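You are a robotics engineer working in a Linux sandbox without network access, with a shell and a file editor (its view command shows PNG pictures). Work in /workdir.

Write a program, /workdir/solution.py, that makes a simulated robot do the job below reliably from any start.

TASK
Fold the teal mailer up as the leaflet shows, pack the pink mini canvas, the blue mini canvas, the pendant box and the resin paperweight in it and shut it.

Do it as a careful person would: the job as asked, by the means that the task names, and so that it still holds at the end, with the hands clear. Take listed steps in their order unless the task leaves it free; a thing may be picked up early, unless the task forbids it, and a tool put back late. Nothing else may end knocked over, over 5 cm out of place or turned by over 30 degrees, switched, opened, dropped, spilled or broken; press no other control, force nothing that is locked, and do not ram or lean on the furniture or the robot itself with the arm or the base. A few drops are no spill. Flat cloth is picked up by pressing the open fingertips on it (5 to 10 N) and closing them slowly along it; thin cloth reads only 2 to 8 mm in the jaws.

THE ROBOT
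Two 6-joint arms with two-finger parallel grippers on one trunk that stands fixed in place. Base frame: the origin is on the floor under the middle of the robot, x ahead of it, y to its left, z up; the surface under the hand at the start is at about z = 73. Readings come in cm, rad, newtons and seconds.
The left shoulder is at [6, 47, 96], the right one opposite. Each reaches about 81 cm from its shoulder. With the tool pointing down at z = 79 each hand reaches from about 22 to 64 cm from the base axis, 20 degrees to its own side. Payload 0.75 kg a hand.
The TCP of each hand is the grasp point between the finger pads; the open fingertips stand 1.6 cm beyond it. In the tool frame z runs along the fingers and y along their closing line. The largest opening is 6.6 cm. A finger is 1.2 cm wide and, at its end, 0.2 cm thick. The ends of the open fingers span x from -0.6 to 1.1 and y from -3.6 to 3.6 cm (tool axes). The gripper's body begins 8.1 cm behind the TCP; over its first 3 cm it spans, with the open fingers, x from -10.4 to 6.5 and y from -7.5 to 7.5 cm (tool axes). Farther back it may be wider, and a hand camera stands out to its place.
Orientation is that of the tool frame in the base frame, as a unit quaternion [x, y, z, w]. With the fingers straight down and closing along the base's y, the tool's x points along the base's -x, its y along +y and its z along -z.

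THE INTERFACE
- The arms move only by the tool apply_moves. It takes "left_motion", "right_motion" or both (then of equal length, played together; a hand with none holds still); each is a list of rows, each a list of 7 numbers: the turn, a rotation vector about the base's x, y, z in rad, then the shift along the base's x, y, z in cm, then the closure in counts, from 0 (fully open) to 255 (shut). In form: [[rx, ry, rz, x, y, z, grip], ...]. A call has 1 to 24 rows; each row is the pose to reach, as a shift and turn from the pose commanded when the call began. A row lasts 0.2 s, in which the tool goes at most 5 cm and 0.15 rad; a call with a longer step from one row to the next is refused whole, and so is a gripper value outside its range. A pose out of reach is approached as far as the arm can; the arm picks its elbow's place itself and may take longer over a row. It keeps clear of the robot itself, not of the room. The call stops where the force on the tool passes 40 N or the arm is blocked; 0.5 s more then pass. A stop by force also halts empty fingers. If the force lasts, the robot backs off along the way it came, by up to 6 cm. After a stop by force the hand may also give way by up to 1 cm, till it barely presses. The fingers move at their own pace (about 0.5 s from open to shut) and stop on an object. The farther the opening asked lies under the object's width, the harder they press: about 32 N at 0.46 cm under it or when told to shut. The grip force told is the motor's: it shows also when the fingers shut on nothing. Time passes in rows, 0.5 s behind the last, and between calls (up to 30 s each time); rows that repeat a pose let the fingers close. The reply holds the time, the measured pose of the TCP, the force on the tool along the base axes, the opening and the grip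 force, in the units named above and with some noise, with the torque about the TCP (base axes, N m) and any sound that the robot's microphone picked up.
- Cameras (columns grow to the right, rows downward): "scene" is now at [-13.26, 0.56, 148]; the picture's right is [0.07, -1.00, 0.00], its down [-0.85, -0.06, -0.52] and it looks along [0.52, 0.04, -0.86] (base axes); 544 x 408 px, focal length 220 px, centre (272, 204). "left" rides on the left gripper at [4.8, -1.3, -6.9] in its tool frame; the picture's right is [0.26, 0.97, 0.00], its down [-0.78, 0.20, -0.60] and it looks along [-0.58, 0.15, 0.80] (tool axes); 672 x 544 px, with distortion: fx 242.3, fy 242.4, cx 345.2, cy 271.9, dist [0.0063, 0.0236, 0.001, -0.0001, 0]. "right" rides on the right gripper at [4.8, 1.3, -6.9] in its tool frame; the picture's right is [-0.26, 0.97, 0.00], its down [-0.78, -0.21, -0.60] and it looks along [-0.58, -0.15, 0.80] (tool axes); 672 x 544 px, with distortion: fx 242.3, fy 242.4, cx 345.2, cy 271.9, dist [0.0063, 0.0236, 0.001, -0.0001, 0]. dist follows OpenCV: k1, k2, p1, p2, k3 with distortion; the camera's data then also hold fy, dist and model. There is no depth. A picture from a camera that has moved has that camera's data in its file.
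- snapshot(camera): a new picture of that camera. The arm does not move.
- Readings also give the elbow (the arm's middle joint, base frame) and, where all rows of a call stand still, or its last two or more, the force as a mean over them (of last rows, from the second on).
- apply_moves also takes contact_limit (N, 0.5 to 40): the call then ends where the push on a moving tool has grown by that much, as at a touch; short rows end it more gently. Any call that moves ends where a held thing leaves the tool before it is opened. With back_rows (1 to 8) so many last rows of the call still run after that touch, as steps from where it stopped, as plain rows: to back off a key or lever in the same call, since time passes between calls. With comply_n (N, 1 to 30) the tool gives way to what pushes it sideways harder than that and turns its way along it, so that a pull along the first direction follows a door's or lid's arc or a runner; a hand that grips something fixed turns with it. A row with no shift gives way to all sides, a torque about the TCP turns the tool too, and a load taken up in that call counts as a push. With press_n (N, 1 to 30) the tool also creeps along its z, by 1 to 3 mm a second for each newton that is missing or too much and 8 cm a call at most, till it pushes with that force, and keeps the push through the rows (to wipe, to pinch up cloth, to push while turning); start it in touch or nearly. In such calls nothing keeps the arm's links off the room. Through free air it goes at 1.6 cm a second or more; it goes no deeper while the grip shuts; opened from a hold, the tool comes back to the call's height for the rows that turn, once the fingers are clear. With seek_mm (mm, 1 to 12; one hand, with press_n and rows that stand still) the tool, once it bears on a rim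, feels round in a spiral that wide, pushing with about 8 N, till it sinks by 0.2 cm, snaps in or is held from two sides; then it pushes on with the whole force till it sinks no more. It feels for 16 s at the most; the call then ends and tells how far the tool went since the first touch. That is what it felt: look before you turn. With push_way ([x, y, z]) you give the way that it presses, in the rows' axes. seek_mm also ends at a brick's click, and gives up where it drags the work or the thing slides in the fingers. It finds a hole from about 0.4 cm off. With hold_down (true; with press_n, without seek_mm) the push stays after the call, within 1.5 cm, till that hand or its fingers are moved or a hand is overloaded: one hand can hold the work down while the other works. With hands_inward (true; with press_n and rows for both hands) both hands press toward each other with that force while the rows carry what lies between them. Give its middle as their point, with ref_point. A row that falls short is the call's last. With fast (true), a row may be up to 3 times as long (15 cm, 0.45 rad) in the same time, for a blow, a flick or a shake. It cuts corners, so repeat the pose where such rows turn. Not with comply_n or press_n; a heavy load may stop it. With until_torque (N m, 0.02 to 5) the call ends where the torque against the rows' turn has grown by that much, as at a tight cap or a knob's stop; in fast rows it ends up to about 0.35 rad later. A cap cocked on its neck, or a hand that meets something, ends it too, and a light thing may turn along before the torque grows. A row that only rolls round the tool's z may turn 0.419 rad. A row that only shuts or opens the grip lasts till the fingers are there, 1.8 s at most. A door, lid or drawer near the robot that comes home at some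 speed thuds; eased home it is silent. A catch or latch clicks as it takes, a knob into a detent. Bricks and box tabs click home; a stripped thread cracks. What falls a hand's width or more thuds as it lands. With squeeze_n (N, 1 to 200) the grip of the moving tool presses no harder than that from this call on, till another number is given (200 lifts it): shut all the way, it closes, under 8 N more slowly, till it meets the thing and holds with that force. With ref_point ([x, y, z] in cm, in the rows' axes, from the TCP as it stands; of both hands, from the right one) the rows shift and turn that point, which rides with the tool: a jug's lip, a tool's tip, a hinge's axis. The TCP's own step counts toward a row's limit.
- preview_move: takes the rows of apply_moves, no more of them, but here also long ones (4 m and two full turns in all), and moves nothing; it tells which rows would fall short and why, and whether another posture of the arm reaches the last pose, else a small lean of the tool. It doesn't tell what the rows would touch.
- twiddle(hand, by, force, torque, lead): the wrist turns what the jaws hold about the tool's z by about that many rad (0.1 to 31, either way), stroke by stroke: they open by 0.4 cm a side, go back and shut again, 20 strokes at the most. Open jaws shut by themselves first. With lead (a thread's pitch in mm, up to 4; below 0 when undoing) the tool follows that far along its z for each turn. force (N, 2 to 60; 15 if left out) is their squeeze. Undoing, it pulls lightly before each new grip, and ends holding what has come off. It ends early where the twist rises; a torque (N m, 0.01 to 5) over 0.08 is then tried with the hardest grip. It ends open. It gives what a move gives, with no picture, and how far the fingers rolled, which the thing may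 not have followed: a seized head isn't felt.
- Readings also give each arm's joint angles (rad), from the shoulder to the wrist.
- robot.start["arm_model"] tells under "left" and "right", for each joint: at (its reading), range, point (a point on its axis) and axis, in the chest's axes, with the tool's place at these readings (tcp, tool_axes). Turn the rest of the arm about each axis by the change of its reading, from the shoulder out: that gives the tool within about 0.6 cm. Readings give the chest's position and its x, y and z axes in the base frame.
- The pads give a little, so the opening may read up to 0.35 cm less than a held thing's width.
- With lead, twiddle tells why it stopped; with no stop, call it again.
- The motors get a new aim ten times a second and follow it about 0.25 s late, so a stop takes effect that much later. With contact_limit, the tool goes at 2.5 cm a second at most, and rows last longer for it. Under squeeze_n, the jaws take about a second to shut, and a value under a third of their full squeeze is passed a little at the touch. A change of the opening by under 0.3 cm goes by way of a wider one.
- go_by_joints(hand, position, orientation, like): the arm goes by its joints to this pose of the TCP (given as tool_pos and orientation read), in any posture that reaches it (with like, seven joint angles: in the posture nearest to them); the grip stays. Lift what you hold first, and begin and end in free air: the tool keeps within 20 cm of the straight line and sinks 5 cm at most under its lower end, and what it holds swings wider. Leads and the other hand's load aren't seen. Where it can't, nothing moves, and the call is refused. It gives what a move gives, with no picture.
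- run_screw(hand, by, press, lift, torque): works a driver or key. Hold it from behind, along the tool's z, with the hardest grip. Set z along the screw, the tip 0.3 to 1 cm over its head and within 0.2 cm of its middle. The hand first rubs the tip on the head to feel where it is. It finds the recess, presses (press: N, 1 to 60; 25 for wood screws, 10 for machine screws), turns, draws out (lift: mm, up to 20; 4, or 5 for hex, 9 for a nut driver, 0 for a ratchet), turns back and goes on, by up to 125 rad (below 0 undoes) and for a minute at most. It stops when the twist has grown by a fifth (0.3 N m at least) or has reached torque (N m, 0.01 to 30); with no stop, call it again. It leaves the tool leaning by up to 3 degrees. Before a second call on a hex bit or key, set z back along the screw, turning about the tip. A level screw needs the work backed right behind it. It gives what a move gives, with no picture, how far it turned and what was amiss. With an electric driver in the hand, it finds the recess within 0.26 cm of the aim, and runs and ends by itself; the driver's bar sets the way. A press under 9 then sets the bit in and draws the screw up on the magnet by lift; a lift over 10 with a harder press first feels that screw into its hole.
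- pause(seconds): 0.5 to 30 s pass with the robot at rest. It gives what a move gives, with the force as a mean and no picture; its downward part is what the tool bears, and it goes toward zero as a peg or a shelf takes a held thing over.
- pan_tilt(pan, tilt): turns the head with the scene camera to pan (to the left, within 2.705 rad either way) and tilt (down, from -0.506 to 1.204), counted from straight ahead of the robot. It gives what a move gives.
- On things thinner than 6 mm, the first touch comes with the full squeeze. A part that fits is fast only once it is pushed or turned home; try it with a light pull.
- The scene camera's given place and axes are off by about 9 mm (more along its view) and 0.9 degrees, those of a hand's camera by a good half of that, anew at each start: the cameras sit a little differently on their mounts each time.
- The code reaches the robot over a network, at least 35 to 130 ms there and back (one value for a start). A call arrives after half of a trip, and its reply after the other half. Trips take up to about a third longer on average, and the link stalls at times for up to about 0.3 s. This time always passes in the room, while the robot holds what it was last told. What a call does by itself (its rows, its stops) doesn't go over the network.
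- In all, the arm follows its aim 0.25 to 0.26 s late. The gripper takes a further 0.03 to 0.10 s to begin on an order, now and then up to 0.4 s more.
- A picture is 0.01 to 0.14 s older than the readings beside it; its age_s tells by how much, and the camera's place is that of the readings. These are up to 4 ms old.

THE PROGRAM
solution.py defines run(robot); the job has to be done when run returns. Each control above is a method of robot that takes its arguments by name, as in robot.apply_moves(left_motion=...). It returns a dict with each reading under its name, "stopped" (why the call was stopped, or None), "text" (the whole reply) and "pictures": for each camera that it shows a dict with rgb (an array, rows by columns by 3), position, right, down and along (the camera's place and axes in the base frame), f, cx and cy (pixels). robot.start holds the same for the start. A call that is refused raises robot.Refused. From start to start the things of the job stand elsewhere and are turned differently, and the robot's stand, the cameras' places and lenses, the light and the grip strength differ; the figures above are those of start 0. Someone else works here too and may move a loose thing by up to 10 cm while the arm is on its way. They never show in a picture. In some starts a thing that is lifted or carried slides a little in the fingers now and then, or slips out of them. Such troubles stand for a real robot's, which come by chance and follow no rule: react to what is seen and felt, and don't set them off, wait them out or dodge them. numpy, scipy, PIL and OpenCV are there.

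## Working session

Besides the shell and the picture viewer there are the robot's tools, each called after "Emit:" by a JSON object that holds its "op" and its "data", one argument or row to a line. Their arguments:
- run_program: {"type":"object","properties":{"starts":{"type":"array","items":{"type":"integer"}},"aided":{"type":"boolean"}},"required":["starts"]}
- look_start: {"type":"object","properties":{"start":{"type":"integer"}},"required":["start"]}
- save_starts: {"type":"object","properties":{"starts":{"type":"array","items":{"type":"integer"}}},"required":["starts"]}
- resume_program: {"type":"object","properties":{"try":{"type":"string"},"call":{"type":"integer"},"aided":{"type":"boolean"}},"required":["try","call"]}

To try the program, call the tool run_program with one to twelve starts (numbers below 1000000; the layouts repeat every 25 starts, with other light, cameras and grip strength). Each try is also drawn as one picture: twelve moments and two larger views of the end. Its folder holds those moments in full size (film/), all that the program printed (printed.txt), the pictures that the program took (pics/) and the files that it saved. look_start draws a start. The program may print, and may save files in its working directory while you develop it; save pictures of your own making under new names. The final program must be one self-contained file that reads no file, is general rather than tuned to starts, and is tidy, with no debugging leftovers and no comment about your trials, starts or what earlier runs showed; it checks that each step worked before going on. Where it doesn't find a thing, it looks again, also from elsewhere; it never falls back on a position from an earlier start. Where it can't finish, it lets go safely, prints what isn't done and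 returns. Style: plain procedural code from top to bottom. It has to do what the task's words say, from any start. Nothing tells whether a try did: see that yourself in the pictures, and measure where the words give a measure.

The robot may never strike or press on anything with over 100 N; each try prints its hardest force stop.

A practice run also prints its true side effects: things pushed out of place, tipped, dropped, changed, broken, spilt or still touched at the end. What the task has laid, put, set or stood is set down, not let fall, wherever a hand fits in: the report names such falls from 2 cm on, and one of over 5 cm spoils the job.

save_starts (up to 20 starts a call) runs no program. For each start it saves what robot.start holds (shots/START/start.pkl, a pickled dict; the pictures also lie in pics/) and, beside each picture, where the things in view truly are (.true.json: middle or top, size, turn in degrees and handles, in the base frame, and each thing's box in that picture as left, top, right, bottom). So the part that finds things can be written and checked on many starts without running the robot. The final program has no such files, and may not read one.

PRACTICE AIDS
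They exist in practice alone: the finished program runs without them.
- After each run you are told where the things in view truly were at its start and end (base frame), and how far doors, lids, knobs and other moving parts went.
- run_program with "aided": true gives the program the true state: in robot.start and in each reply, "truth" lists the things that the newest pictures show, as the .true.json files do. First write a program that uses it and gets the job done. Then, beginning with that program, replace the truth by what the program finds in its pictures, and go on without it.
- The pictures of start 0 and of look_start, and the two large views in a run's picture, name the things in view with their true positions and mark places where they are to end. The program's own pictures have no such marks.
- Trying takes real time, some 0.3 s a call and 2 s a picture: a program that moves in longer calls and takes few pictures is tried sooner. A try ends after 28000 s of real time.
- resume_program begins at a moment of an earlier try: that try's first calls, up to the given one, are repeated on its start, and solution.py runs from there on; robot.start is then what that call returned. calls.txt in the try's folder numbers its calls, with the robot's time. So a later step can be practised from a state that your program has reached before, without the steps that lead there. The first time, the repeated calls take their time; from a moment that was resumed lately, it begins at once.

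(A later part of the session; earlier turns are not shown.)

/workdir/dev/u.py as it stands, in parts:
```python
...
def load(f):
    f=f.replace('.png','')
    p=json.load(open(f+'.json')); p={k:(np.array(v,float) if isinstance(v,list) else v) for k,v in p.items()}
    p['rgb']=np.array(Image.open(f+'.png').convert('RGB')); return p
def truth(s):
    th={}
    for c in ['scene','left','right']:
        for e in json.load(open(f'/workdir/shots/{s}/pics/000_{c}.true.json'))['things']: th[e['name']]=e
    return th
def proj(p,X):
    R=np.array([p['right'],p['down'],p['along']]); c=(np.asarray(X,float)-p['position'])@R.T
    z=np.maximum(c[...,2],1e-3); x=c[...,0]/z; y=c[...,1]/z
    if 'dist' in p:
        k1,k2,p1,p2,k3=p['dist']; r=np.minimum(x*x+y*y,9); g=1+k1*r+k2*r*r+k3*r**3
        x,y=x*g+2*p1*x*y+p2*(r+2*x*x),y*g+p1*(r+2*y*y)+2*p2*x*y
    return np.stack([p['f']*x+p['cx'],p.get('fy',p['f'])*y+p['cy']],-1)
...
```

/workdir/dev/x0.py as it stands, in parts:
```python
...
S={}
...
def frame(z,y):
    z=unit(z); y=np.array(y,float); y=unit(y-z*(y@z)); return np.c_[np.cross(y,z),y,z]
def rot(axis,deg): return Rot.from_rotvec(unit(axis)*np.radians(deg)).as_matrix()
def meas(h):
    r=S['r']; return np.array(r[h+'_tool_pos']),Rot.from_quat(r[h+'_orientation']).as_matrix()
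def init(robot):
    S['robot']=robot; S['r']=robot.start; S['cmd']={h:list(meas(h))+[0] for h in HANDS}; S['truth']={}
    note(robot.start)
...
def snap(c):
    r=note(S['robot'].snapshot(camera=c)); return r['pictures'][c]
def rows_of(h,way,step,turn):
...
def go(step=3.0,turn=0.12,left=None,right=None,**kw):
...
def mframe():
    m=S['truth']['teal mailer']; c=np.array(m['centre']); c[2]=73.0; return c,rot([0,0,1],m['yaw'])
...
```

View /workdir/dev/m.png

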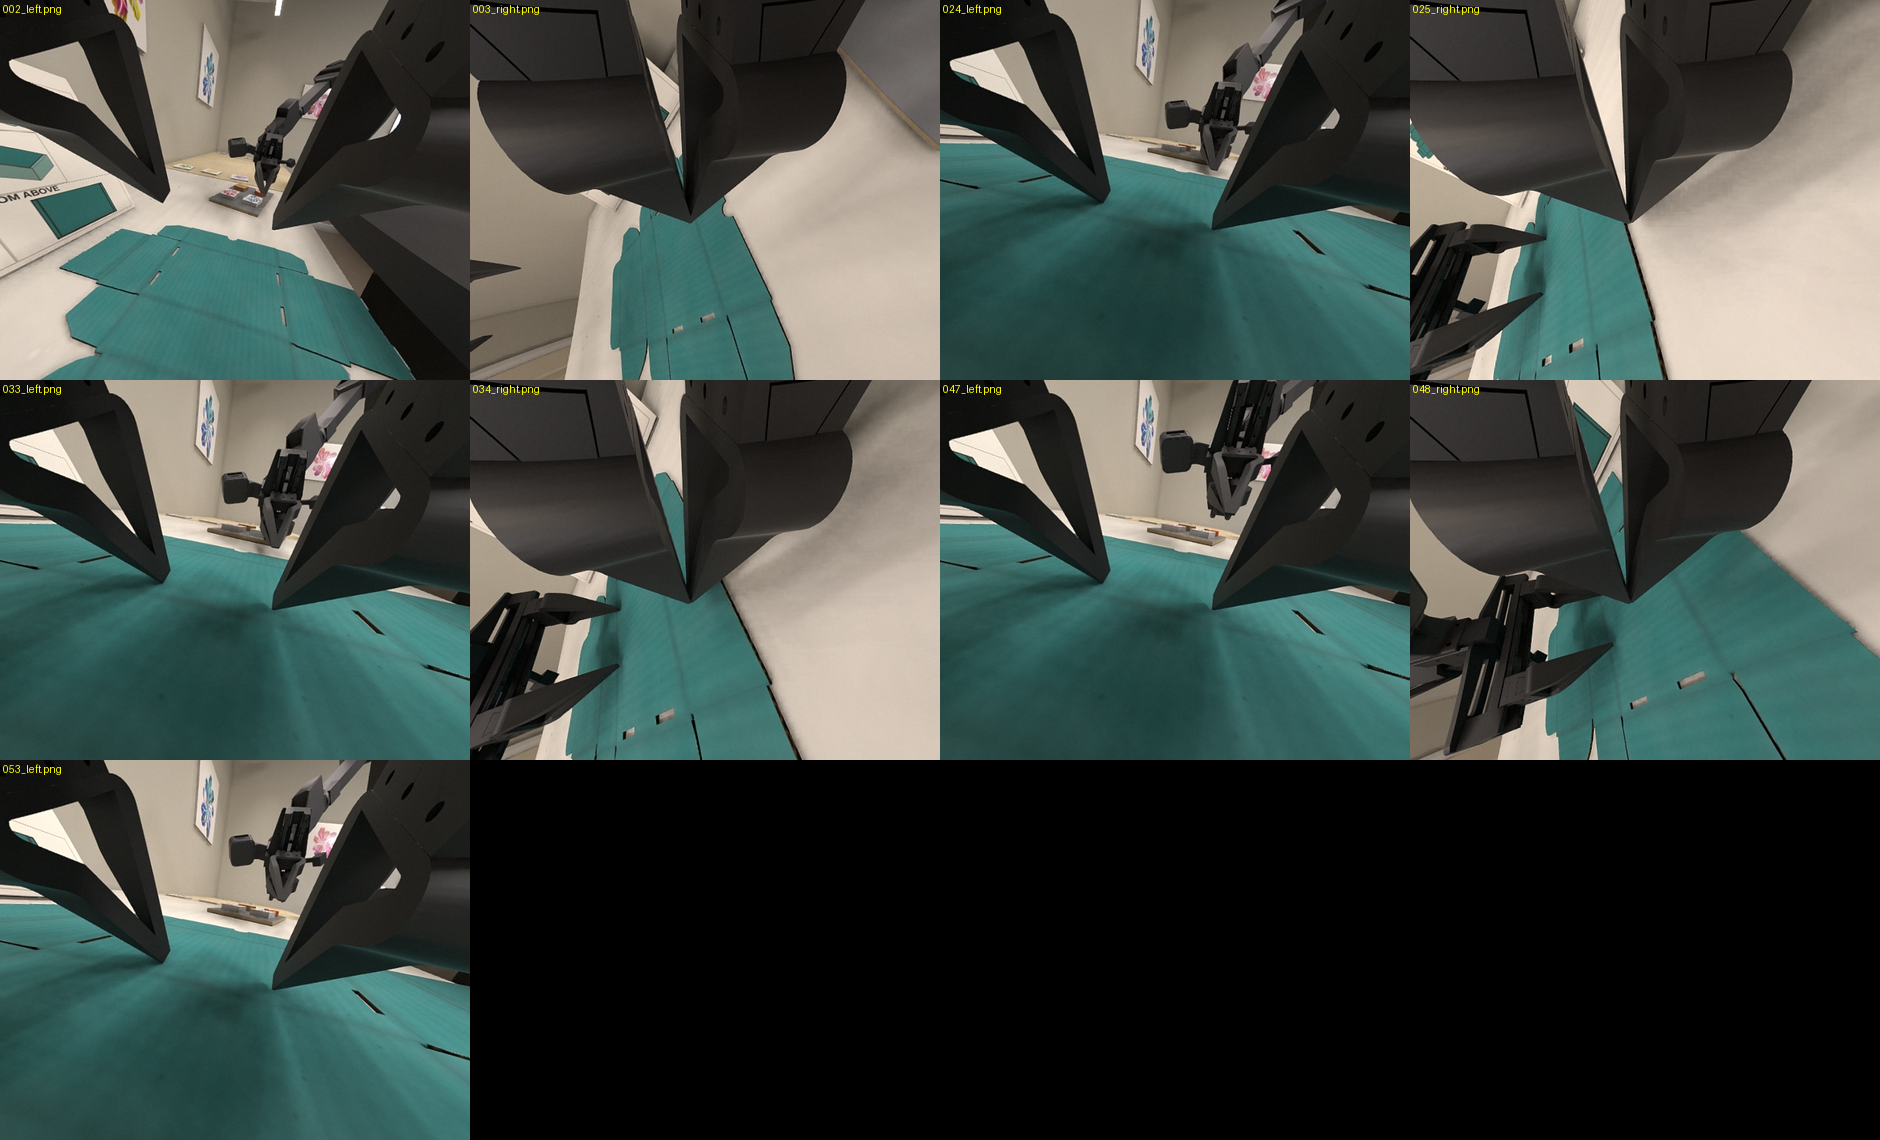

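```bash
cd /workdir/dev; cat > f1.py <<'E'
from u import *
def camtool(side):
    s=1 if side=='left' else -1
    al=np.array([-0.58,0.15*s,0.80]); r=np.array([0.26*s,0.97,0]); al/=np.linalg.norm(al); r-=al*(r@al); r/=np.linalg.norm(r)
    return dict(position=np.array([4.8,-1.3*s,-6.9]),right=r,down=np.cross(al,r),along=al)
out=[]
for f,side,w in [('../runs/003_start16/pics/002_left','left',3.3),('../runs/003_start16/pics/013_left','left',0)]:
    p=load(f); p.update(camtool(side)); im=(255*(p['rgb']/255.)**0.5).astype(np.uint8); im=cv2.resize(im,None,fx=1.5,fy=1.5,interpolation=cv2.INTER_CUBIC)
    for s in (-1,1):
        for x in (-0.35,0.85):
            u=proj(p,[x,s*w,1.6])*1.5; cv2.circle(im,tuple(u.astype(int)),3,(255,0,0),-1)
    for x in range(0,672,50): cv2.putText(im,str(x),(int(x*1.5),12),0,0.4,(255,255,0)); cv2.line(im,(int(x*1.5),0),(int(x*1.5),816),(90,90,200))
    for y in range(0,544,50): cv2.putText(im,str(y),(0,int(y*1.5)),0,0.4,(255,255,0)); cv2.line(im,(0,int(y*1.5)),(1008,int(y*1.5)),(90,90,200))
    out.append(im[225:])
Image.fromarray(np.hstack(out)).save('m.png')
import pickle
for s in range(0,8):
    d=pickle.load(open(f'../shots/{s}/start.pkl','rb'))
    for h in ('left','right'):
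        p=d['pictures'][h]; R=Rot.from_quat(d[h+'_orientation']).as_matrix(); np.set_printoptions(precision=3)
        print(s,h,(p['position']-d[h+'_tool_pos'])@R,p['along']@R,p['right']@R,p['f'],p['cx'],p['cy'],p['dist'][:2],p['rgb'].shape,d['pictures']['scene']['f'])
E
python3 f1.py
```

```text
0 left [ 4.711 -1.341 -6.866] [-0.575  0.154  0.803] [ 0.255  0.967 -0.003] 242.3 345.2 271.9 [0.006 0.024] (544, 672, 3) 219.9
0 right [ 4.77   1.247 -6.999] [-0.577 -0.152  0.802] [-0.257  0.967 -0.001] 242.3 345.2 271.9 [0.006 0.024] (544, 672, 3) 219.9
1 left [ 4.849 -1.274 -6.911] [-0.578  0.152  0.802] [0.255 0.967 0.001] 242.3 345.2 271.9 [0.006 0.024] (544, 672, 3) 269.1
1 right [ 4.783  1.284 -6.952] [-0.578 -0.154  0.801] [-0.258  0.966 -0.   ] 242.3 345.2 271.9 [0.006 0.024] (544, 672, 3) 269.1
2 left [ 4.703 -1.243 -6.891] [-0.576  0.152  0.803] [ 0.256  0.967 -0.   ] 242.3 345.2 271.9 [0.006 0.024] (544, 672, 3) 223.6
2 right [ 4.764  1.267 -7.01 ] [-0.576 -0.152  0.803] [-0.256  0.967 -0.001] 242.3 345.2 271.9 [0.006 0.024] (544, 672, 3) 223.6
3 left [ 4.813 -1.274 -6.902] [-0.576  0.152  0.803] [0.256 0.967 0.001] 242.3 345.2 271.9 [0.006 0.024] (544, 672, 3) 273.0
3 right [ 4.797  1.28  -6.965] [-0.577 -0.154  0.802] [-0.256  0.967  0.002] 242.3 345.2 271.9 [0.006 0.024] (544, 672, 3) 273.0
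4 left [ 4.729 -1.29  -6.895] [-0.578  0.154  0.801] [ 0.256  0.967 -0.001] 242.3 345.2 271.9 [0.006 0.024] (544, 672, 3) 264.0
4 right [ 4.797  1.226 -7.006] [-0.578 -0.151  0.802] [-0.255  0.967 -0.001] 242.3 345.2 271.9 [0.006 0.024] (544, 672, 3) 264.0
5 left [ 4.78  -1.204 -6.812] [-0.577  0.156  0.802] [ 0.258  0.966 -0.003] 242.3 345.2 271.9 [0.006 0.024] (544, 672, 3) 209.2
5 right [ 4.776  1.324 -6.973] [-0.577 -0.152  0.802] [-0.256  0.967 -0.001] 242.3 345.2 271.9 [0.006 0.024] (544, 672, 3) 209.2
6 left [ 4.882 -1.317 -6.867] [-0.577  0.151  0.802] [0.255 0.967 0.002] 242.3 345.2 271.9 [0.006 0.024] (544, 672, 3) 233.5
6 right [ 4.819  1.298 -6.999] [-0.576 -0.155  0.803] [-0.256  0.967  0.003] 242.3 345.2 271.9 [0.006 0.024] (544, 672, 3) 233.5
7 left [ 4.853 -1.282 -6.887] [-0.577  0.153  0.802] [0.258 0.966 0.001] 242.3 345.2 271.9 [0.006 0.024] (544, 672, 3) 270.9
7 right [ 4.81   1.274 -6.96 ] [-0.578 -0.153  0.801] [-0.254  0.967  0.001] 242.3 345.2 271.9 [0.006 0.024] (544, 672, 3) 270.9
```

View /workdir/dev/m.png

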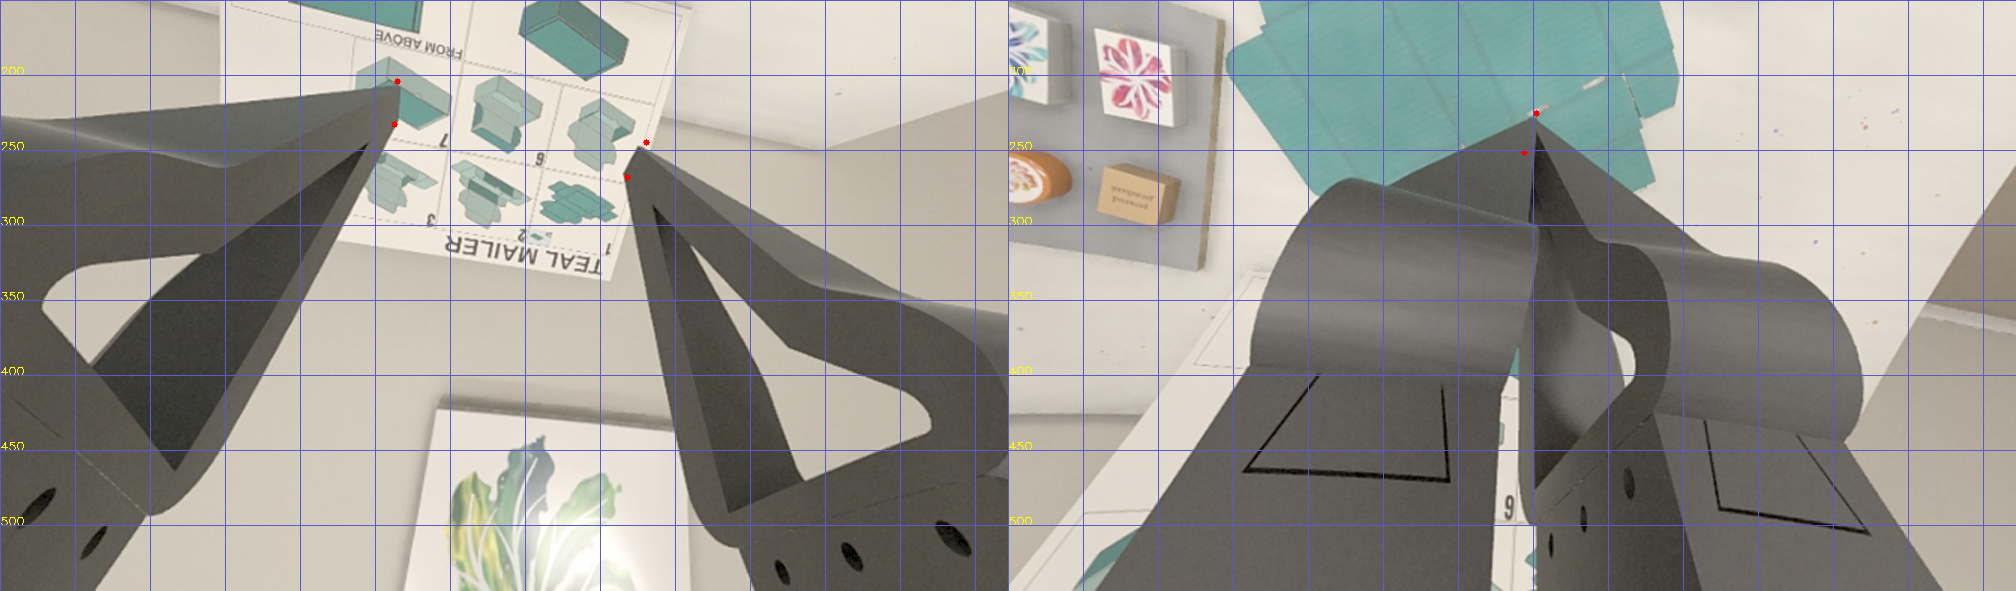

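```bash
cd /workdir/dev; cat > p_model.py <<'E'
# ---------------------------------------------------------------- the mailer's shape
# Mailer frame: origin under the middle of the floor panel, x along the long side, y toward the lid.
CARD = 0.28
TABLE = 73.0


def mirrored(half):
    return half + [(-x, y) for x, y in reversed(half)]


def make_panels():
    """name -> (parent, point on the crease, axis of the fold, outline in the flat blank)"""
    panels = {
        'floor': (None, None, None, mirrored([(9.82, -5.9), (9.82, 5.9)])),
        'front': ('floor', (0, -5.9), (-1, 0), mirrored([(0.4, -10.62), (0.9, -11.05), (1.08, -11.62), (9.5, -11.62), (9.5, -5.9)])),
        'back': ('floor', (0, 5.9), (1, 0), mirrored([(9.5, 5.9), (9.5, 11.7)])),
        'lid': ('back', (0, 11.7), (1, 0), mirrored([(8.67, 11.7), (8.67, 23.15)])),
        'tuck': ('lid', (0, 23.15), (1, 0), mirrored([(8.2, 23.15), (8.2, 26.1), (7.95, 27.05), (7.25, 27.85), (6.1, 28.25)])),
    }
    ear = [(9.5, 6.15), (14.5, 6.15), (14.88, 6.53), (14.88, 9.8), (12.45, 11.18), (9.5, 11.4)]
    for s, side in ((-1, 'L'), (1, 'R')):
        for name, parent, x0, outline in (
                ('fear', 'front', 9.5, [(x, -y) for x, y in ear]),
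                ('bear', 'back', 9.5, ear),
                ('outer', 'floor', 9.82, [(9.82, -5.9), (15.64, -5.9), (15.64, 5.9), (9.82, 5.9)]),
                ('top', 'outer' + side, 15.64, [(15.64, -5.58), (16.32, -5.58), (16.32, 5.58), (15.64, 5.58)]),
                ('inner', 'top' + side, 16.32, [(16.32, -5.55), (21.75, -5.35), (21.75, 5.35), (16.32, 5.55)]),
                ('wing', 'lid', 8.67, [(8.67, 11.85), (9.8, 12.12), (11.0, 12.9), (12.2, 14.35), (13.55, 16.8), (13.55, 20.7), (8.67, 22.42)])):
            panels[name + side] = (parent, (s * x0, 0), (0, -s), [(s * x, y) for x, y in outline])
    return panels


PANELS = make_panels()
NAMES = list(PANELS)
SLOTS = [[(sx * x, sy * y) for x, y in ((8.89, 1.86), (9.35, 1.86), (9.35, 4.29), (8.89, 4.29))] for sx in (-1, 1) for sy in (-1, 1)]


def make_chart():
    """A raster of the flat blank (20 cells a cm) that holds each panel's number, and points along all panel edges."""
    chart = np.full((900, 960), -1, np.int8)
    rim = []
    for k, name in enumerate(NAMES):
        for hole, outline in enumerate([PANELS[name][3]] + (SLOTS if name == 'floor' else [])):
            poly = np.array(outline, float)
            cv2.fillPoly(chart, [np.round((poly + (24, 14)) * 320).astype(np.int32)], -1 if hole else k, shift=4)
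            ahead = np.roll(poly, -1, 0)
            turn = np.sign(np.sum(poly[:, 0] * ahead[:, 1] - poly[:, 1] * ahead[:, 0])) * (-1 if hole else 1)
            for a, b in zip(poly, ahead):
                length = np.linalg.norm(b - a)
                along = (b - a) / length
                count = int(length / 0.4)
                rim += [(k, *(a + (b - a) * (i + 0.5) / count), *along, turn) for i in range(count)]
    return chart, np.array(rim)


CHART, RIM = make_chart()


def fold(angles):
    """Each panel's turn and shift in the mailer frame, for crease angles in degrees."""
    turns, shifts = {'floor': np.eye(3)}, {'floor': np.array([0, 0, CARD / 2])}
    for name in NAMES[1:]:
        parent, point, axis, _ = PANELS[name]
        turn = cv2.Rodrigues(np.array([*axis, 0.0]) * np.radians(angles.get(name, 0.0)))[0]
        point = np.array([*point, 0.0])
        turns[name] = turns[parent] @ turn
        shifts[name] = shifts[parent] + turns[parent] @ (point - turn @ point)
    return np.array([turns[n] for n in NAMES]), np.array([shifts[n] for n in NAMES])


def on_panel(angles, name, x, y, up=0.0):
    """Where the blank's point (x, y) lies in the mailer frame."""
    turns, shifts = fold(angles)
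    k = NAMES.index(name)
    return turns[k] @ [x, y, up] + shifts[k]


def cast(shape, eye, rays):
    """The panel that each ray meets first (-1 for none)."""
    first, nearest = np.full(len(rays), -1), np.full(len(rays), np.inf)
    for k, (turn, shift) in enumerate(zip(*shape)):
        o, d = (eye - shift) @ turn, rays @ turn
        t = (np.sign(o[2]) * CARD / 2 - o[2]) / np.where(np.abs(d[:, 2]) < 1e-9, 1e-9, d[:, 2])
        col = np.clip((o[0] + t * d[:, 0] + 24) * 20 + 0.5, 0, 959).astype(int)
        row = np.clip((o[1] + t * d[:, 1] + 14) * 20 + 0.5, 0, 899).astype(int)
        hit = (CHART[row, col] == k) & (t > 0) & (t < nearest)
        first[hit], nearest[hit] = k, t[hit]
    return first


# ---------------------------------------------------------------- cameras
# A pose is a 4 x 4 matrix; a camera's columns are the picture's right, its down, its view and its place.
def pose(turn, place):
    T = np.eye(4)
    T[:3, :3], T[:3, 3] = turn, place
    return T


def nudge(v):
    return pose(cv2.Rodrigues(np.array(v[:3], float))[0], v[3:6])


def camera_of(pic):
    u, _, vt = np.linalg.svd(np.array([pic['right'], pic['down'], pic['along']], float).T)
    return pose(u @ vt, pic['position'])


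def distort(pic, x, y):
    k1, k2, p1, p2, k3 = pic.get('dist', (0, 0, 0, 0, 0))
    r = np.minimum(x * x + y * y, 6.0)
    g = 1 + r * (k1 + r * (k2 + r * k3))
    return x * g + 2 * p1 * x * y + p2 * (r + 2 * x * x), y * g + p1 * (r + 2 * y * y) + 2 * p2 * x * y


def project(pic, cam, points):
    c = (np.asarray(points, float) - cam[:3, 3]) @ cam[:3, :3]
    z = np.maximum(c[..., 2], 1e-2)
    x, y = distort(pic, c[..., 0] / z, c[..., 1] / z)
    return np.stack([pic['f'] * x + pic['cx'], pic.get('fy', pic['f']) * y + pic['cy']], -1)


def rays_of(pic, cam, pixels):
    x0, y0 = (pixels[:, 0] - pic['cx']) / pic['f'], (pixels[:, 1] - pic['cy']) / pic.get('fy', pic['f'])
    x, y = x0, y0
    for _ in range(12):
        xd, yd = distort(pic, x, y)
        x, y = x + 0.55 * (x0 - xd), y + 0.55 * (y0 - yd)
    return np.c_[x, y, np.ones_like(x)] @ cam[:3, :3].T


def sample(image, pixels):
    pixels = np.clip(pixels, -1e4, 1e4).astype(np.float32)
    return cv2.remap(image, pixels[..., 0], pixels[..., 1], cv2.INTER_LINEAR, borderMode=cv2.BORDER_REPLICATE)


def in_picture(pic, pixels, margin):
    h, w = pic['rgb'].shape[:2]
    return (pixels[..., 0] > margin) & (pixels[..., 0] < w - 1 - margin) & (pixels[..., 1] > margin) & (pixels[..., 1] < h - 1 - margin)


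def channels(pic):
    """Adds to a picture how teal and how bright each pixel is, with the table's colour taken as white."""
    if 'teal' not in pic:
        rgb = cv2.GaussianBlur(pic['rgb'].astype(np.float32), (0, 0), 0.7)
        flat = rgb[::4, ::4].reshape(-1, 3)
        pale = flat[flat.min(1) > 0.6 * flat.max(1)]
        pale = pale[pale.sum(1) >= np.percentile(pale.sum(1), 75)] if len(pale) > 50 else flat
        pic['white'] = rgb / np.maximum(np.median(pale, 0), 60).astype(np.float32)
        pic['teal'] = (pic['white'][..., 1] + pic['white'][..., 2]) / 2 - pic['white'][..., 0]
        pic['light'] = pic['white'].mean(2)
        pic['is_teal'] = (pic['teal'] > 0.05) & (pic['teal'] > 0.35 * pic['light'])
    return pic


# ---------------------------------------------------------------- fitting the mailer to a picture
def rim_points(shape, eye, rim):
    """Points on the panels' edges, on the face that the eye sees, and the edges' directions."""
    k = rim[:, 0].astype(int)
    turns, shifts = shape[0][k], shape[1][k]
    face = np.sign(np.einsum('ij,ij->i', eye - shifts, turns[:, :, 2]))
    points = np.einsum('ijk,ik->ij', turns, np.c_[rim[:, 1:3], face * CARD / 2]) + shifts
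    return points, np.einsum('ijk,ik->ij', turns[:, :, :2], rim[:, 3:5]), face


def outline_in(pic, cam, angles):
    """The edge points that lie on the mailer's outline in this picture, with their pixels and outward normals."""
    shape = fold(angles)
    points, along, face = rim_points(shape, cam[:3, 3], RIM)
    uv = project(pic, cam, points)
    step = project(pic, cam, points + 0.05 * along) - uv
    scale = np.linalg.norm(step, axis=1) + 1e-9
    normal = np.c_[-step[:, 1], step[:, 0]] / scale[:, None] * (face * RIM[:, 5])[:, None]
    keep = in_picture(pic, uv, 6) & ((points - cam[:3, 3]) @ cam[:3, 2] > 1) & (scale > 0.03)
    for off, want in ((-1.5, RIM[:, 0]), (2.0, -1), (4.0, -1)):
        keep &= cast(shape, cam[:3, 3], rays_of(pic, cam, uv + off * normal)) == want
    return RIM[keep], uv[keep], normal[keep]


def find_edges(pic, uv, normal, reach):
    """Along each normal, the nearest step from teal to something pale. Gives its offset and whether there is one."""
    offs = np.arange(-reach - 7, reach + 8.0)
    line = uv[:, None] + offs[None, :, None] * normal[:, None]
    teal, light = sample(pic['teal'], line), sample(pic['light'], line)
    inside = sample(pic['is_teal'].astype(np.float32), line) > 0.5
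    drop = np.zeros_like(teal)
    drop[:, 1:-1] = teal[:, :-2] - teal[:, 2:]
    mid = np.arange(7, len(offs) - 7)
    pale = np.max([light[:, mid + i] - np.maximum(teal[:, mid + i], 0) for i in (2, 4, 7)], 0)
    good = ((drop[:, mid] >= drop[:, mid - 1]) & (drop[:, mid] > drop[:, mid + 1]) & (drop[:, mid] > 0.2 * teal[:, mid - 3])
            & inside[:, mid - 3] & (teal[:, mid + 3] < 0.45 * teal[:, mid - 3]) & (pale > 0.33) & in_picture(pic, line[:, mid], 3))
    best = mid[np.argmin(np.where(good, np.abs(offs[mid]), 1e3), 1)]
    rows = np.arange(len(uv))
    a, b, c = (drop[rows, best + i] for i in (-1, 0, 1))
    return offs[best] + np.clip(0.5 * (a - c) / np.minimum(a - 2 * b + c, -1e-6), -0.5, 0.5), good.any(1)


def fit_view(pic, cam, angles, loose, slack, reaches=(24, 14, 8, 5, 3, 3)):
    """Moves the camera (given in the mailer frame) and the loose creases till the outline matches the picture.
    loose: crease -> doubt in degrees; slack: 6 doubts of the mailer's pose, in rad and cm.
    Gives the camera, the angles and how many outline points matched, of how many."""
    channels(pic)
    free = list(loose)
    doubt = np.r_[slack, [loose[n] for n in free]]

    def state(v):
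        w = v * doubt
        return nudge(w) @ cam, {**angles, **{n: angles.get(n, 0.0) + d for n, d in zip(free, w[6:])}}

    v, matched, total = np.zeros(len(doubt)), 0, 0
    for reach in reaches:
        rim, uv, normal = outline_in(pic, *state(v))
        if len(rim) < 8:
            return cam, angles, 0, len(rim)
        off, found = find_edges(pic, uv, normal, reach)
        total = len(rim)
        rim, goal, normal = rim[found], (uv + off[:, None] * normal)[found], normal[found]
        if len(rim) < 8:
            return cam, angles, 0, total

        def miss(u):
            c, a = state(u)
            return np.sum((project(pic, c, rim_points(fold(a), c[:3, 3], rim)[0]) - goal) * normal, 1)

        for _ in range(3):
            e = miss(v)
            J = np.array([(miss(v + 1e-3 * d) - e) / 1e-3 for d in np.eye(len(v))]).T
            width = max(0.7, reach / 4)
            w = 0.3 / width ** 2 / (1 + (e / width) ** 2)
            v = v - np.linalg.solve(J.T @ (J * w[:, None]) + np.eye(len(v)), J.T @ (w * e) + v)
        matched = int(np.sum(np.abs(miss(v)) < 1.3))
    return (*state(v), matched, total)
E
cat > v.py <<'E'
from u import *
exec(open('/workdir/dev/p_model.py').read())
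def draw(pic,cam,ang,sc=1.0,allp=False):
    im=cv2.resize(pic['rgb'],None,fx=sc,fy=sc,interpolation=cv2.INTER_CUBIC)
    rim,uv,n=outline_in(pic,cam,ang); off,f=find_edges(channels(pic),uv,n,3)
    if allp:
        sh=fold(ang); P,al,face=rim_points(sh,cam[:3,3],RIM)
        for u in project(pic,cam,P): 
            if abs(u).max()<2000: cv2.circle(im,tuple(((u+.5)*sc).astype(int)),1,(80,80,255),-1)
    for u,o,ok in zip(uv,off,f): cv2.circle(im,tuple(((u+.5)*sc).astype(int)),1,(255,255,0) if ok and abs(o)<1.3 else (255,0,0),-1)
    return im
def mpose(c,yaw): return pose(Rot.from_euler('z',yaw,degrees=True).as_matrix(),[c[0],c[1],73.0])
def tile(ims,cols,f='/workdir/dev/m.png'):
    w=max(i.shape[1] for i in ims);h=max(i.shape[0] for i in ims); W=np.zeros((h*((len(ims)+cols-1)//cols),w*cols,3),np.uint8)
    for k,i in enumerate(ims): W[k//cols*h:k//cols*h+i.shape[0],k%cols*w:k%cols*w+i.shape[1]]=i
    Image.fromarray(W).save(f)
E
cat > t1.py <<'E'
from v import *
import time
ims=[]
for s in range(25):
    m=truth(s)['teal mailer']; M=mpose(m['centre'],m['yaw']); d=pickle.load(open(f'../shots/{s}/start.pkl','rb'))
    out=f'{s:2d}'
    for c in ('left','scene'):
        p=d['pictures'][c]; cam=np.linalg.inv(M)@camera_of(p); t=time.time()
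        c2,a,n,tot=fit_view(p,cam,{},{},[.07,.07,.07,2.5,2.5,1.5] if c=='left' else [.01,.01,.03,2,2,.5],(40,30,20,12,8,5,3,3) if c=='left' else (10,6,4,3,3))
        C=M@c2; C0=camera_of(p)
        out+=f" | {c} {n}/{tot} dp{C[:3,3]-C0[:3,3]} dr{np.degrees(Rot.from_matrix(C[:3,:3]@C0[:3,:3].T).as_rotvec())} {time.time()-t:.1f}s"
        if c=='left' and s in (0,3,9,12,16,23): ims.append(draw(p,c2,a))
    print(out)
tile(ims,3)
E
python3 t1.py
```

```text
 0 | left 333/399 dp[-0.2  -0.43  1.24] dr[-1.73  2.02  2.42] 0.1s | scene 272/370 dp[-0.35  0.46 -0.34] dr[-0.27  0.14  0.47] 0.1s
 1 | left 343/422 dp[-0.92 -1.11  0.39] dr[-4.91  1.92  5.89] 0.1s | scene 296/375 dp[-1.3   0.28 -0.2 ] dr[-0.43  0.2   0.53] 0.1s
 2 | left 264/287 dp[ 0.37 -0.58 -0.13] dr[ 2.43 -0.91  1.54] 0.1s | scene 281/370 dp[0.39 0.2  0.35] dr[-0.27 -0.07  1.03] 0.1s
 3 | left 338/396 dp[ 0.43  0.64 -0.86] dr[ 5.18 -3.03 -0.82] 0.1s | scene 340/367 dp[ 1.21 -0.84  0.51] dr[0.23 0.28 0.02] 0.1s
 4 | left 341/408 dp[-0.9  -0.94 -1.01] dr[-1.95 -1.38 -2.72] 0.1s | scene 279/377 dp[ 0.07 -0.16  0.06] dr[ 0.27 -0.13 -0.38] 0.1s
 5 | left 324/392 dp[-0.1   0.55  1.32] dr[0.97 2.44 1.08] 0.1s | scene 320/373 dp[-1.68 -0.34 -0.25] dr[0.5  0.09 0.54] 0.1s
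 6 | left 333/395 dp[ 0.78 -1.05 -0.75] dr[ 1.1  -0.34  6.51] 0.1s | scene 331/369 dp[-0.24 -1.15  0.59] dr[ 0.08 -0.44  0.65] 0.1s
 7 | left 312/343 dp[-0.6   0.57 -0.17] dr[-1.15 -1.   -1.2 ] 0.1s | scene 286/375 dp[-0.12 -0.9   0.21] dr[-0.46 -0.07  0.47] 0.1s
 8 | left 332/401 dp[-0.44 -0.48 -0.84] dr[ 1.23 -2.7  -2.75] 0.1s | scene 317/360 dp[-0.26 -1.87  0.94] dr[0.12 0.11 0.86] 0.1s
 9 | left 309/319 dp[-0.52 -0.24 -0.26] dr[1.99 0.2  0.76] 0.1s | scene 354/378 dp[-0.33 -1.35  0.41] dr[-0.64 -0.22  0.43] 0.1s
10 | left 281/291 dp[ 0.25 -0.15 -0.21] dr[ 2.07 -2.28 -2.25] 0.1s | scene 280/373 dp[-1.65 -0.55  0.44] dr[ 0.09 -0.36  0.23] 0.1s
11 | left 340/400 dp[-0.38 -0.26  0.29] dr[-0.3   1.06 -1.89] 0.1s | scene 291/381 dp[-2.55 -0.87  0.88] dr[ 0.54 -0.57 -0.02] 0.1s
12 | left 336/411 dp[-0.24 -1.01  0.28] dr[1.57 0.11 0.35] 0.1s | scene 341/369 dp[-0.55 -1.76  0.58] dr[ 0.55 -0.41  1.12] 0.1s
13 | left 331/396 dp[-0.46 -0.6  -0.01] dr[ 1.26 -3.09 -2.2 ] 0.1s | scene 326/378 dp[-2.19 -0.65  0.28] dr[0.08 0.21 0.99] 0.1s
14 | left 309/376 dp[-0.06  0.44 -0.25] dr[-2.62  1.14 -1.26] 0.1s | scene 294/369 dp[-0.31  0.43 -0.58] dr[-1.08  0.46  0.11] 0.1s
15 | left 287/312 dp[-0.52  0.7   0.14] dr[-0.96  2.62  1.84] 0.1s | scene 313/368 dp[-1.65 -1.43  0.58] dr[ 0.11 -0.53 -0.45] 0.1s
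16 | left 244/246 dp[-0.27  0.58  0.38] dr[-0.98  0.94 -1.78] 0.1s | scene 266/388 dp[-0.25 -1.01  0.16] dr[-0.11 -0.7   0.79] 0.1s
17 | left 326/390 dp[-0.9  -0.46  0.4 ] dr[ 1.21 -1.72 -0.99] 0.1s | scene 330/381 dp[-0.06 -1.08 -0.79] dr[-0.41 -0.02 -0.29] 0.1s
18 | left 255/293 dp[-0.08 -0.2  -0.63] dr[ 2.09 -3.72  1.09] 0.1s | scene 323/374 dp[-1.21 -1.44  0.92] dr[ 0.22 -1.03 -0.39] 0.1s
19 | left 232/279 dp[-0.55 -0.35  0.48] dr[ 3.87  0.59 -0.89] 0.1s | scene 356/369 dp[-0.68 -0.07 -0.27] dr[0.04 0.82 0.27] 0.1s
20 | left 267/277 dp[ 0.11  0.75 -0.47] dr[-2.6  -0.06 -2.73] 0.1s | scene 228/374 dp[-1.42 -2.59  0.42] dr[ 0.39 -0.28  0.59] 0.1s
21 | left 299/368 dp[ 0.61 -0.49 -0.27] dr[ 0.92 -1.9  -1.87] 0.1s | scene 313/387 dp[ 0.08 -0.67 -0.72] dr[ 0.24 -0.08 -0.74] 0.1s
22 | left 223/238 dp[ 0.4   0.73 -0.89] dr[ 0.93 -1.32 -1.16] 0.1s | scene 290/388 dp[-1.09 -0.39  0.19] dr[ 1.16 -1.04  0.53] 0.1s
23 | left 305/332 dp[ 0.08 -0.54 -0.61] dr[-2.66  0.19  0.41] 0.1s | scene 353/372 dp[-1.54 -0.76 -0.18] dr[ 0.11 -0.47  0.55] 0.1s
24 | left 345/399 dp[-0.57 -0.14 -0.7 ] dr[ 2.93 -5.14  0.39] 0.1s | scene 327/383 dp[0.42 0.28 0.11] dr[ 0.39 -0.44 -0.36] 0.1s
```

View /workdir/dev/m.png

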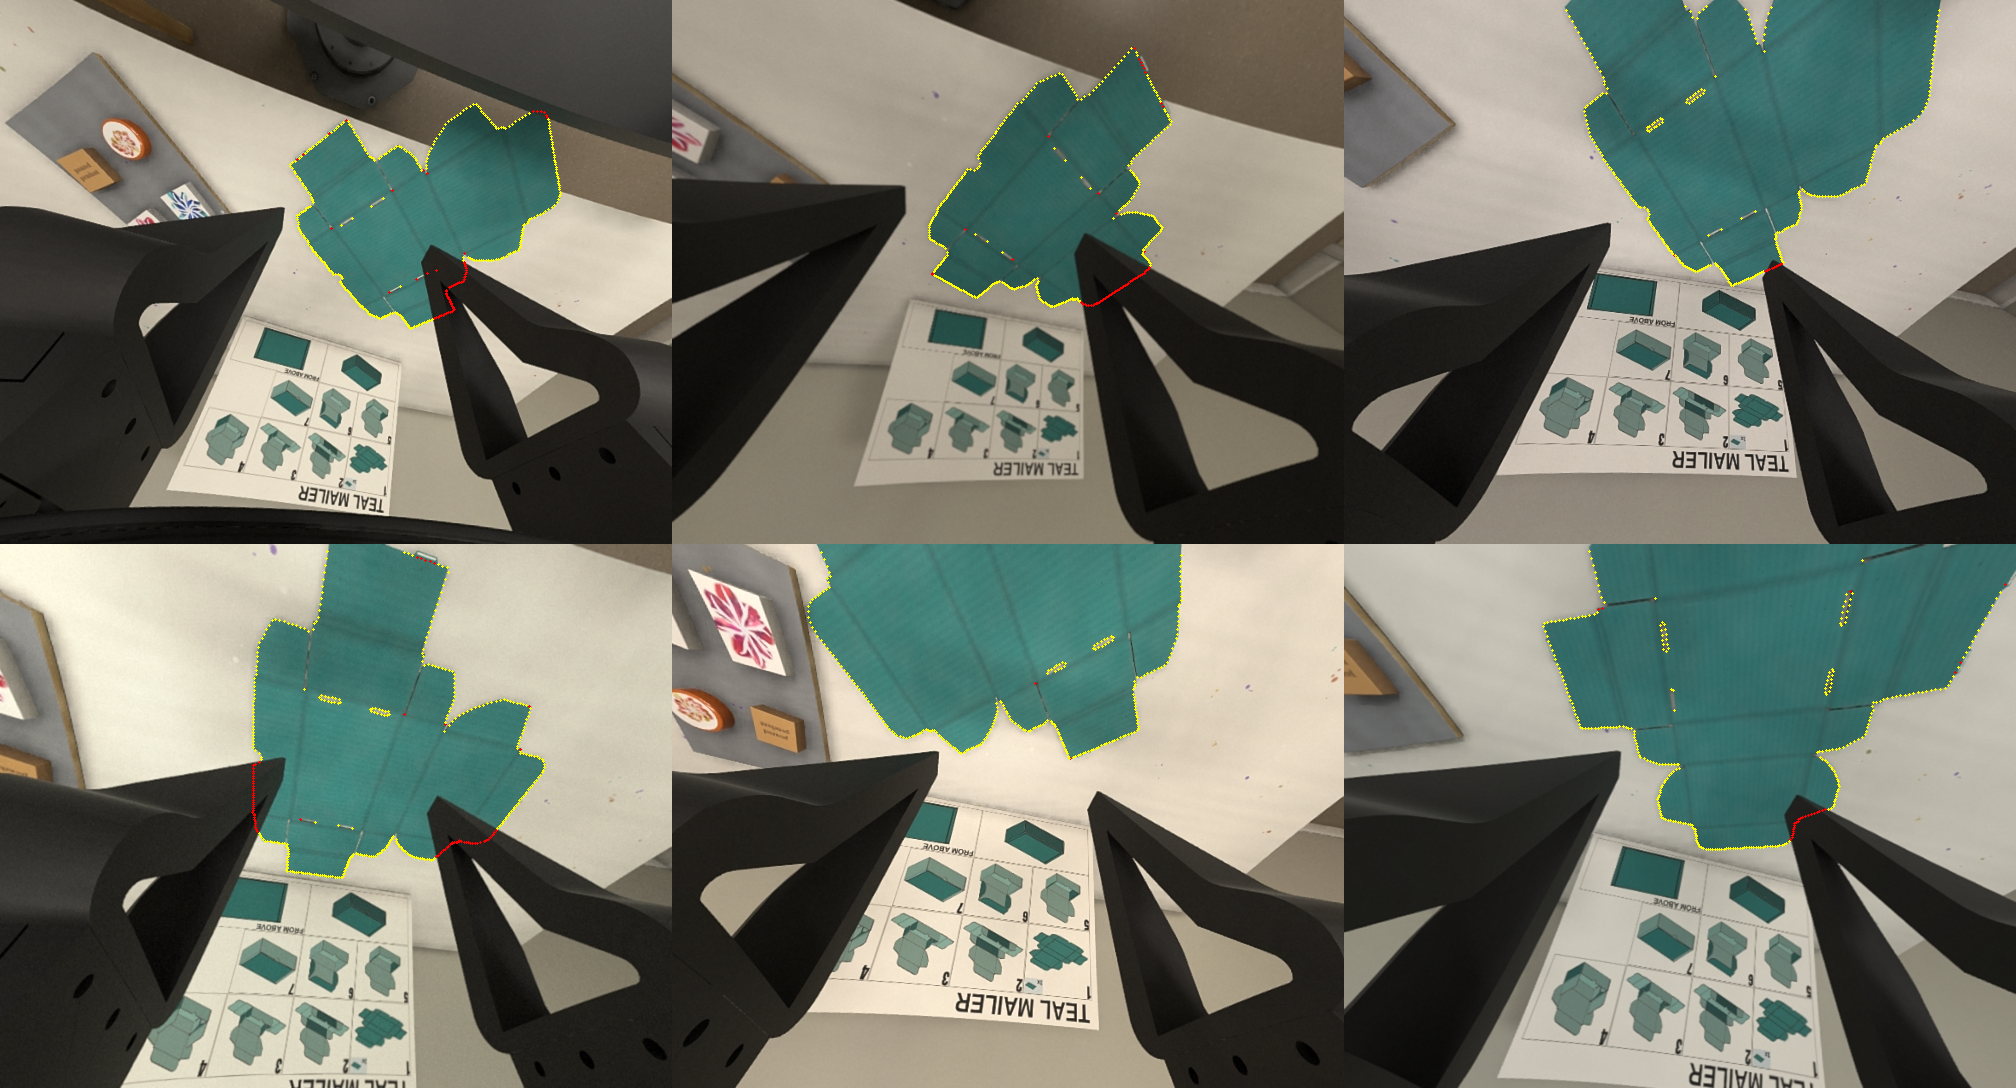

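```bash
cd /workdir/dev; cat > p_finger.py <<'E'
# ---------------------------------------------------------------- where the hand camera sits on the hand
# Two straight edges of a shut finger in the tool frame (a point at the tip, and the slopes dx/dz and dy/dz) and the tip's own edge.
FINGER = [0.85, 0.05, 1.6, -0.15, -0.4, -0.35, 0.0, 0.1, 0.0]


def finger_edges(opening, shape=FINGER):
    """Short pieces (start, end) along the fingers' outlines, each with a point inside the finger."""
    x1, y1, z1, dx1, dy1, x0, y0, dx0, dy0 = shape
    pieces = []
    for s in (-1, 1):
        def at(x, y, z):
            return [x, s * (opening / 2 + y), z]
        for d in np.linspace(0.35, 4.0, 16):
            inside = at(0.25, 0.1 * d, z1 - d)
            pieces.append([at(x1 - dx1 * e, y1 - dy1 * e, z1 - e) for e in (d, d + 0.1)] + [inside])
            pieces.append([at(x0 - dx0 * e, y0 - dy0 * e, z1 - e) for e in (d, d + 0.1)] + [inside])
        for f in np.linspace(0.25, 0.7, 8):
            pieces.append([at(x0 + (x1 - x0) * e, 0.0, z1) for e in (f, f + 0.05)] + [at(0.25, 0.2, z1 - 1)])
    return np.array(pieces)


def finger_steps(pic, mount, pieces, reach):
    """Where the dark fingers end along the normals of the pieces: pixels, normals, and whether it is clear there."""
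    a, b, inside = project(pic, mount, pieces).transpose(1, 0, 2)
    normal = (b - a)[:, ::-1] * (1, -1) / np.linalg.norm(b - a, axis=1)[:, None]
    normal *= np.sign(np.sum(normal * (a - inside), 1))[:, None]
    offs = np.arange(-reach - 3, reach + 4.0)
    top = sample(channels(pic)['white'].max(2), a[:, None] + offs[None, :, None] * normal[:, None])
    mid = np.arange(3, len(offs) - 3)
    rise = np.zeros_like(top)
    rise[:, 1:-1] = top[:, 2:] - top[:, :-2]
    good = ((rise[:, mid] >= rise[:, mid - 1]) & (rise[:, mid] > rise[:, mid + 1]) & (top[:, mid - 3] < 0.33)
            & (top[:, mid + 3] > 1.7 * top[:, mid - 3]) & (top[:, mid + 3] > 0.33) & (rise[:, mid] > 0.06))
    best = mid[np.argmin(np.where(good, np.abs(offs[mid]), 1e3), 1)]
    p, q, r = (rise[np.arange(len(a)), best + i] for i in (-1, 0, 1))
    off = offs[best] + np.clip(0.5 * (p - r) / np.minimum(p - 2 * q + r, -1e-6), -0.5, 0.5)
    return a + off[:, None] * normal, normal, good.any(1)


def fit_mount(pic, mount, opening):
    """The camera's true pose in the tool frame, from the open fingers' outlines; and the share of them that matched."""
    pieces = finger_edges(opening)
    doubt = np.array([0.01, 0.01, 0.01, 0.4, 0.4, 0.4])
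    v = np.zeros(6)
    for reach in (45, 30, 20, 12, 6, 4, 3):
        goal, normal, found = finger_steps(pic, mount @ nudge(v * doubt), pieces, reach)

        def miss(u):
            return np.sum((project(pic, mount @ nudge(u * doubt), pieces[:, 0]) - goal) * normal, 1)[found]

        for _ in range(4):
            e = miss(v)
            J = np.array([(miss(v + 1e-3 * d) - e) / 1e-3 for d in np.eye(6)]).T
            width = max(0.6, reach / 4)
            w = 0.5 / width ** 2 / (1 + (e / width) ** 2)
            v = v - np.linalg.solve(J.T @ (J * w[:, None]) + np.eye(6), J.T @ (w * e) + v)
    return mount @ nudge(v * doubt), np.sum(np.abs(miss(v)) < 1.2) / len(pieces)


def nominal_mount(hand):
    s = 1 if hand == 'left' else -1
    along, right = np.array([-0.577, 0.153 * s, 0.802]), np.array([0.256 * s, 0.967, 0.0])
    return camera_of({'right': right, 'down': np.cross(along, right), 'along': along, 'position': [4.8, -1.28 * s, -6.93]})
E
cat >> v.py <<'E'
exec(open('/workdir/dev/p_finger.py').read())
E
cat > t2.py <<'E'
from v import *
from scipy.optimize import least_squares
np.set_printoptions(precision=3)
D=[]
for s in range(25):
    d=pickle.load(open(f'../shots/{s}/start.pkl','rb'))
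    for h in ('left','right'): D.append([d['pictures'][h],nominal_mount(h),None])
doubt=np.array([0.006,0.006,0.006,0.3,0.3,0.3])
# rough slopes from hand-picked points
p=load('../runs/003_start16/pics/002_left'); m=nominal_mount('left')
def tri(obs):
    r=least_squares(lambda X: np.concatenate([project(p,m,[X[0],s*(w+X[1]),X[2]])-uv for s,w,uv in obs]),[1,1,-2.]); return r.x,r.fun
print(tri([(1,3.3,(600,347)),(1,0,(465,320))]),tri([(-1,3.3,(45,229)),(-1,0,(250,272))]),tri([(1,3.3,(490,515)),(-1,3.3,(100,495))]),tri([(1,3.3,(426,248)),(-1,3.3,(265,207))]),tri([(1,3.3,(417,266)),(-1,3.3,(266,229))]))
FINGER[:]=[0.7,0.05,1.6,-0.2,-0.33,-0.3,0,0.2,0]
for it in range(4):
    obs=[]
    for e in D:
        m,q=fit_mount(e[0],e[1],6.6); e[2]=m; g,n,f=finger_steps(e[0],m,finger_edges(6.6),[10,6,3,3][it]); obs.append((g,n,f,q))
    V0=np.array([np.r_[Rot.from_matrix((np.linalg.inv(e[1])@e[2])[:3,:3]).as_rotvec(),(np.linalg.inv(e[1])@e[2])[:3,3]]/doubt for e in D])
    def res(x):
        pc=finger_edges(6.6,x[:9])[:,0]; V=x[9:].reshape(-1,6)
        return np.concatenate([np.sum((project(e[0],e[1]@nudge(v*doubt),pc)-g)*n,1)[f] for e,v,(g,n,f,q) in zip(D,V,obs)]+[V.ravel()*0.5,[(x[2]-1.6)*5,x[6]*30]])
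    r=least_squares(res,np.r_[FINGER,V0.ravel()],loss='soft_l1',f_scale=1.0,max_nfev=12); FINGER[:]=r.x[:9]
    V=r.x[9:].reshape(-1,6)*doubt
    print(np.array(FINGER),np.median(np.abs(r.fun)),np.sort([o[3] for o in obs])[[0,1,2,25]],V.mean(0),V.std(0))
E
python3 t2.py
```

```text
(array([ 1.701,  2.16 , -3.411]), array([-0.058,  0.277,  0.052, -0.261])) (array([ 1.555,  2.372, -3.04 ]), array([-0.255,  1.348,  0.316, -1.583])) (array([-2.009,  0.655, -5.591]), array([ 0.013, -0.095,  0.003,  0.073])) (array([ 0.673, -0.021,  1.725]), array([ 0.252, -1.047, -0.228,  0.941])) (array([-0.02 , -0.201,  1.338]), array([ 0.295, -1.293, -0.267,  1.171]))
[ 0.843  0.195  1.64  -0.208 -0.409 -0.114 -0.013  0.339 -0.088] 0.07325472976803493 [0.675 0.85  0.863 0.963] [ 0.     0.     0.001 -0.075  0.007 -0.029] [0.005 0.005 0.005 0.341 0.29  0.573]
[ 0.844  0.195  1.64  -0.207 -0.417 -0.126 -0.007  0.349 -0.094] 0.06126798736679048 [0.7   0.925 0.925 1.   ] [-0.     0.     0.001 -0.074  0.007 -0.029] [0.005 0.005 0.005 0.341 0.292 0.572]
[ 0.844  0.195  1.64  -0.208 -0.416 -0.126 -0.007  0.35  -0.095] 0.05899699562977839 [0.675 0.9   0.925 0.988] [-0.     0.     0.001 -0.074  0.007 -0.03 ] [0.005 0.005 0.005 0.341 0.291 0.572]
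[ 0.844  0.195  1.64  -0.208 -0.416 -0.127 -0.007  0.35  -0.095] 0.059828272009737685 [0.675 0.9   0.925 0.988] [-0.     0.     0.001 -0.074  0.007 -0.029] [0.005 0.005 0.005 0.341 0.291 0.572]
```

```bash
cd /workdir/dev; sed -i 's/^FINGER = .*/FINGER = [0.844, 0.195, 1.64, -0.208, -0.416, -0.127, -0.007, 0.35, -0.095]/' p_finger.py
cat > e2.py <<'E'
def run(robot):
    init(robot); c,M=mframe(); log=[]; rng=np.random.default_rng(3)
    go(right=[([30,-40,100],meas('right')[1],0)])
    def rec(pic):
        p=snap('left') if pic else None
        log.append(dict(r={k:v for k,v in S['r'].items() if k.startswith('left')},cmd=list(S['cmd']['left']),pic=p))
    D=np.diag([-1.,1,-1])
    for yaw,az,tilt,pos in [(0,0,0,(36,18,90)),(-45,0,0,(36,22,88)),(-90,0,0,(42,24,88)),(-135,0,0,(46,20,88)),(-180,0,0,(48,18,88)),(-90,180,25,(42,18,86)),(-90,0,25,(42,18,86)),(-45,-90,30,(42,14,86)),(-45,90,30,(36,26,86)),(0,90,40,(40,26,84)),(0,-90,40,(38,12,84)),(45,-45,30,(38,12,86)),(45,135,30,(36,20,86)),(90,0,0,(42,10,88)),(0,180,30,(40,18,86)),(0,0,0,(36,18,90))]:
        R=rot([-np.sin(np.radians(az)),np.cos(np.radians(az)),0],-tilt)@rot([0,0,1],yaw)@D
        go(left=[(np.array(pos,float),R,0)]); rec(True)
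        go(left=[(np.array(pos,float)+[0,0,-4],R,0)]); rec(True)
        go(left=[(np.array(pos,float)+[0,0,-4]+rng.normal(0,2,3)*[1,1,0],R,0)]); rec(False)
    pickle.dump((robot.start['arm_model'],log),open('log.pkl','wb'))
E
cat x0.py e2.py > ../solution.py
```

```text
(no output)
```

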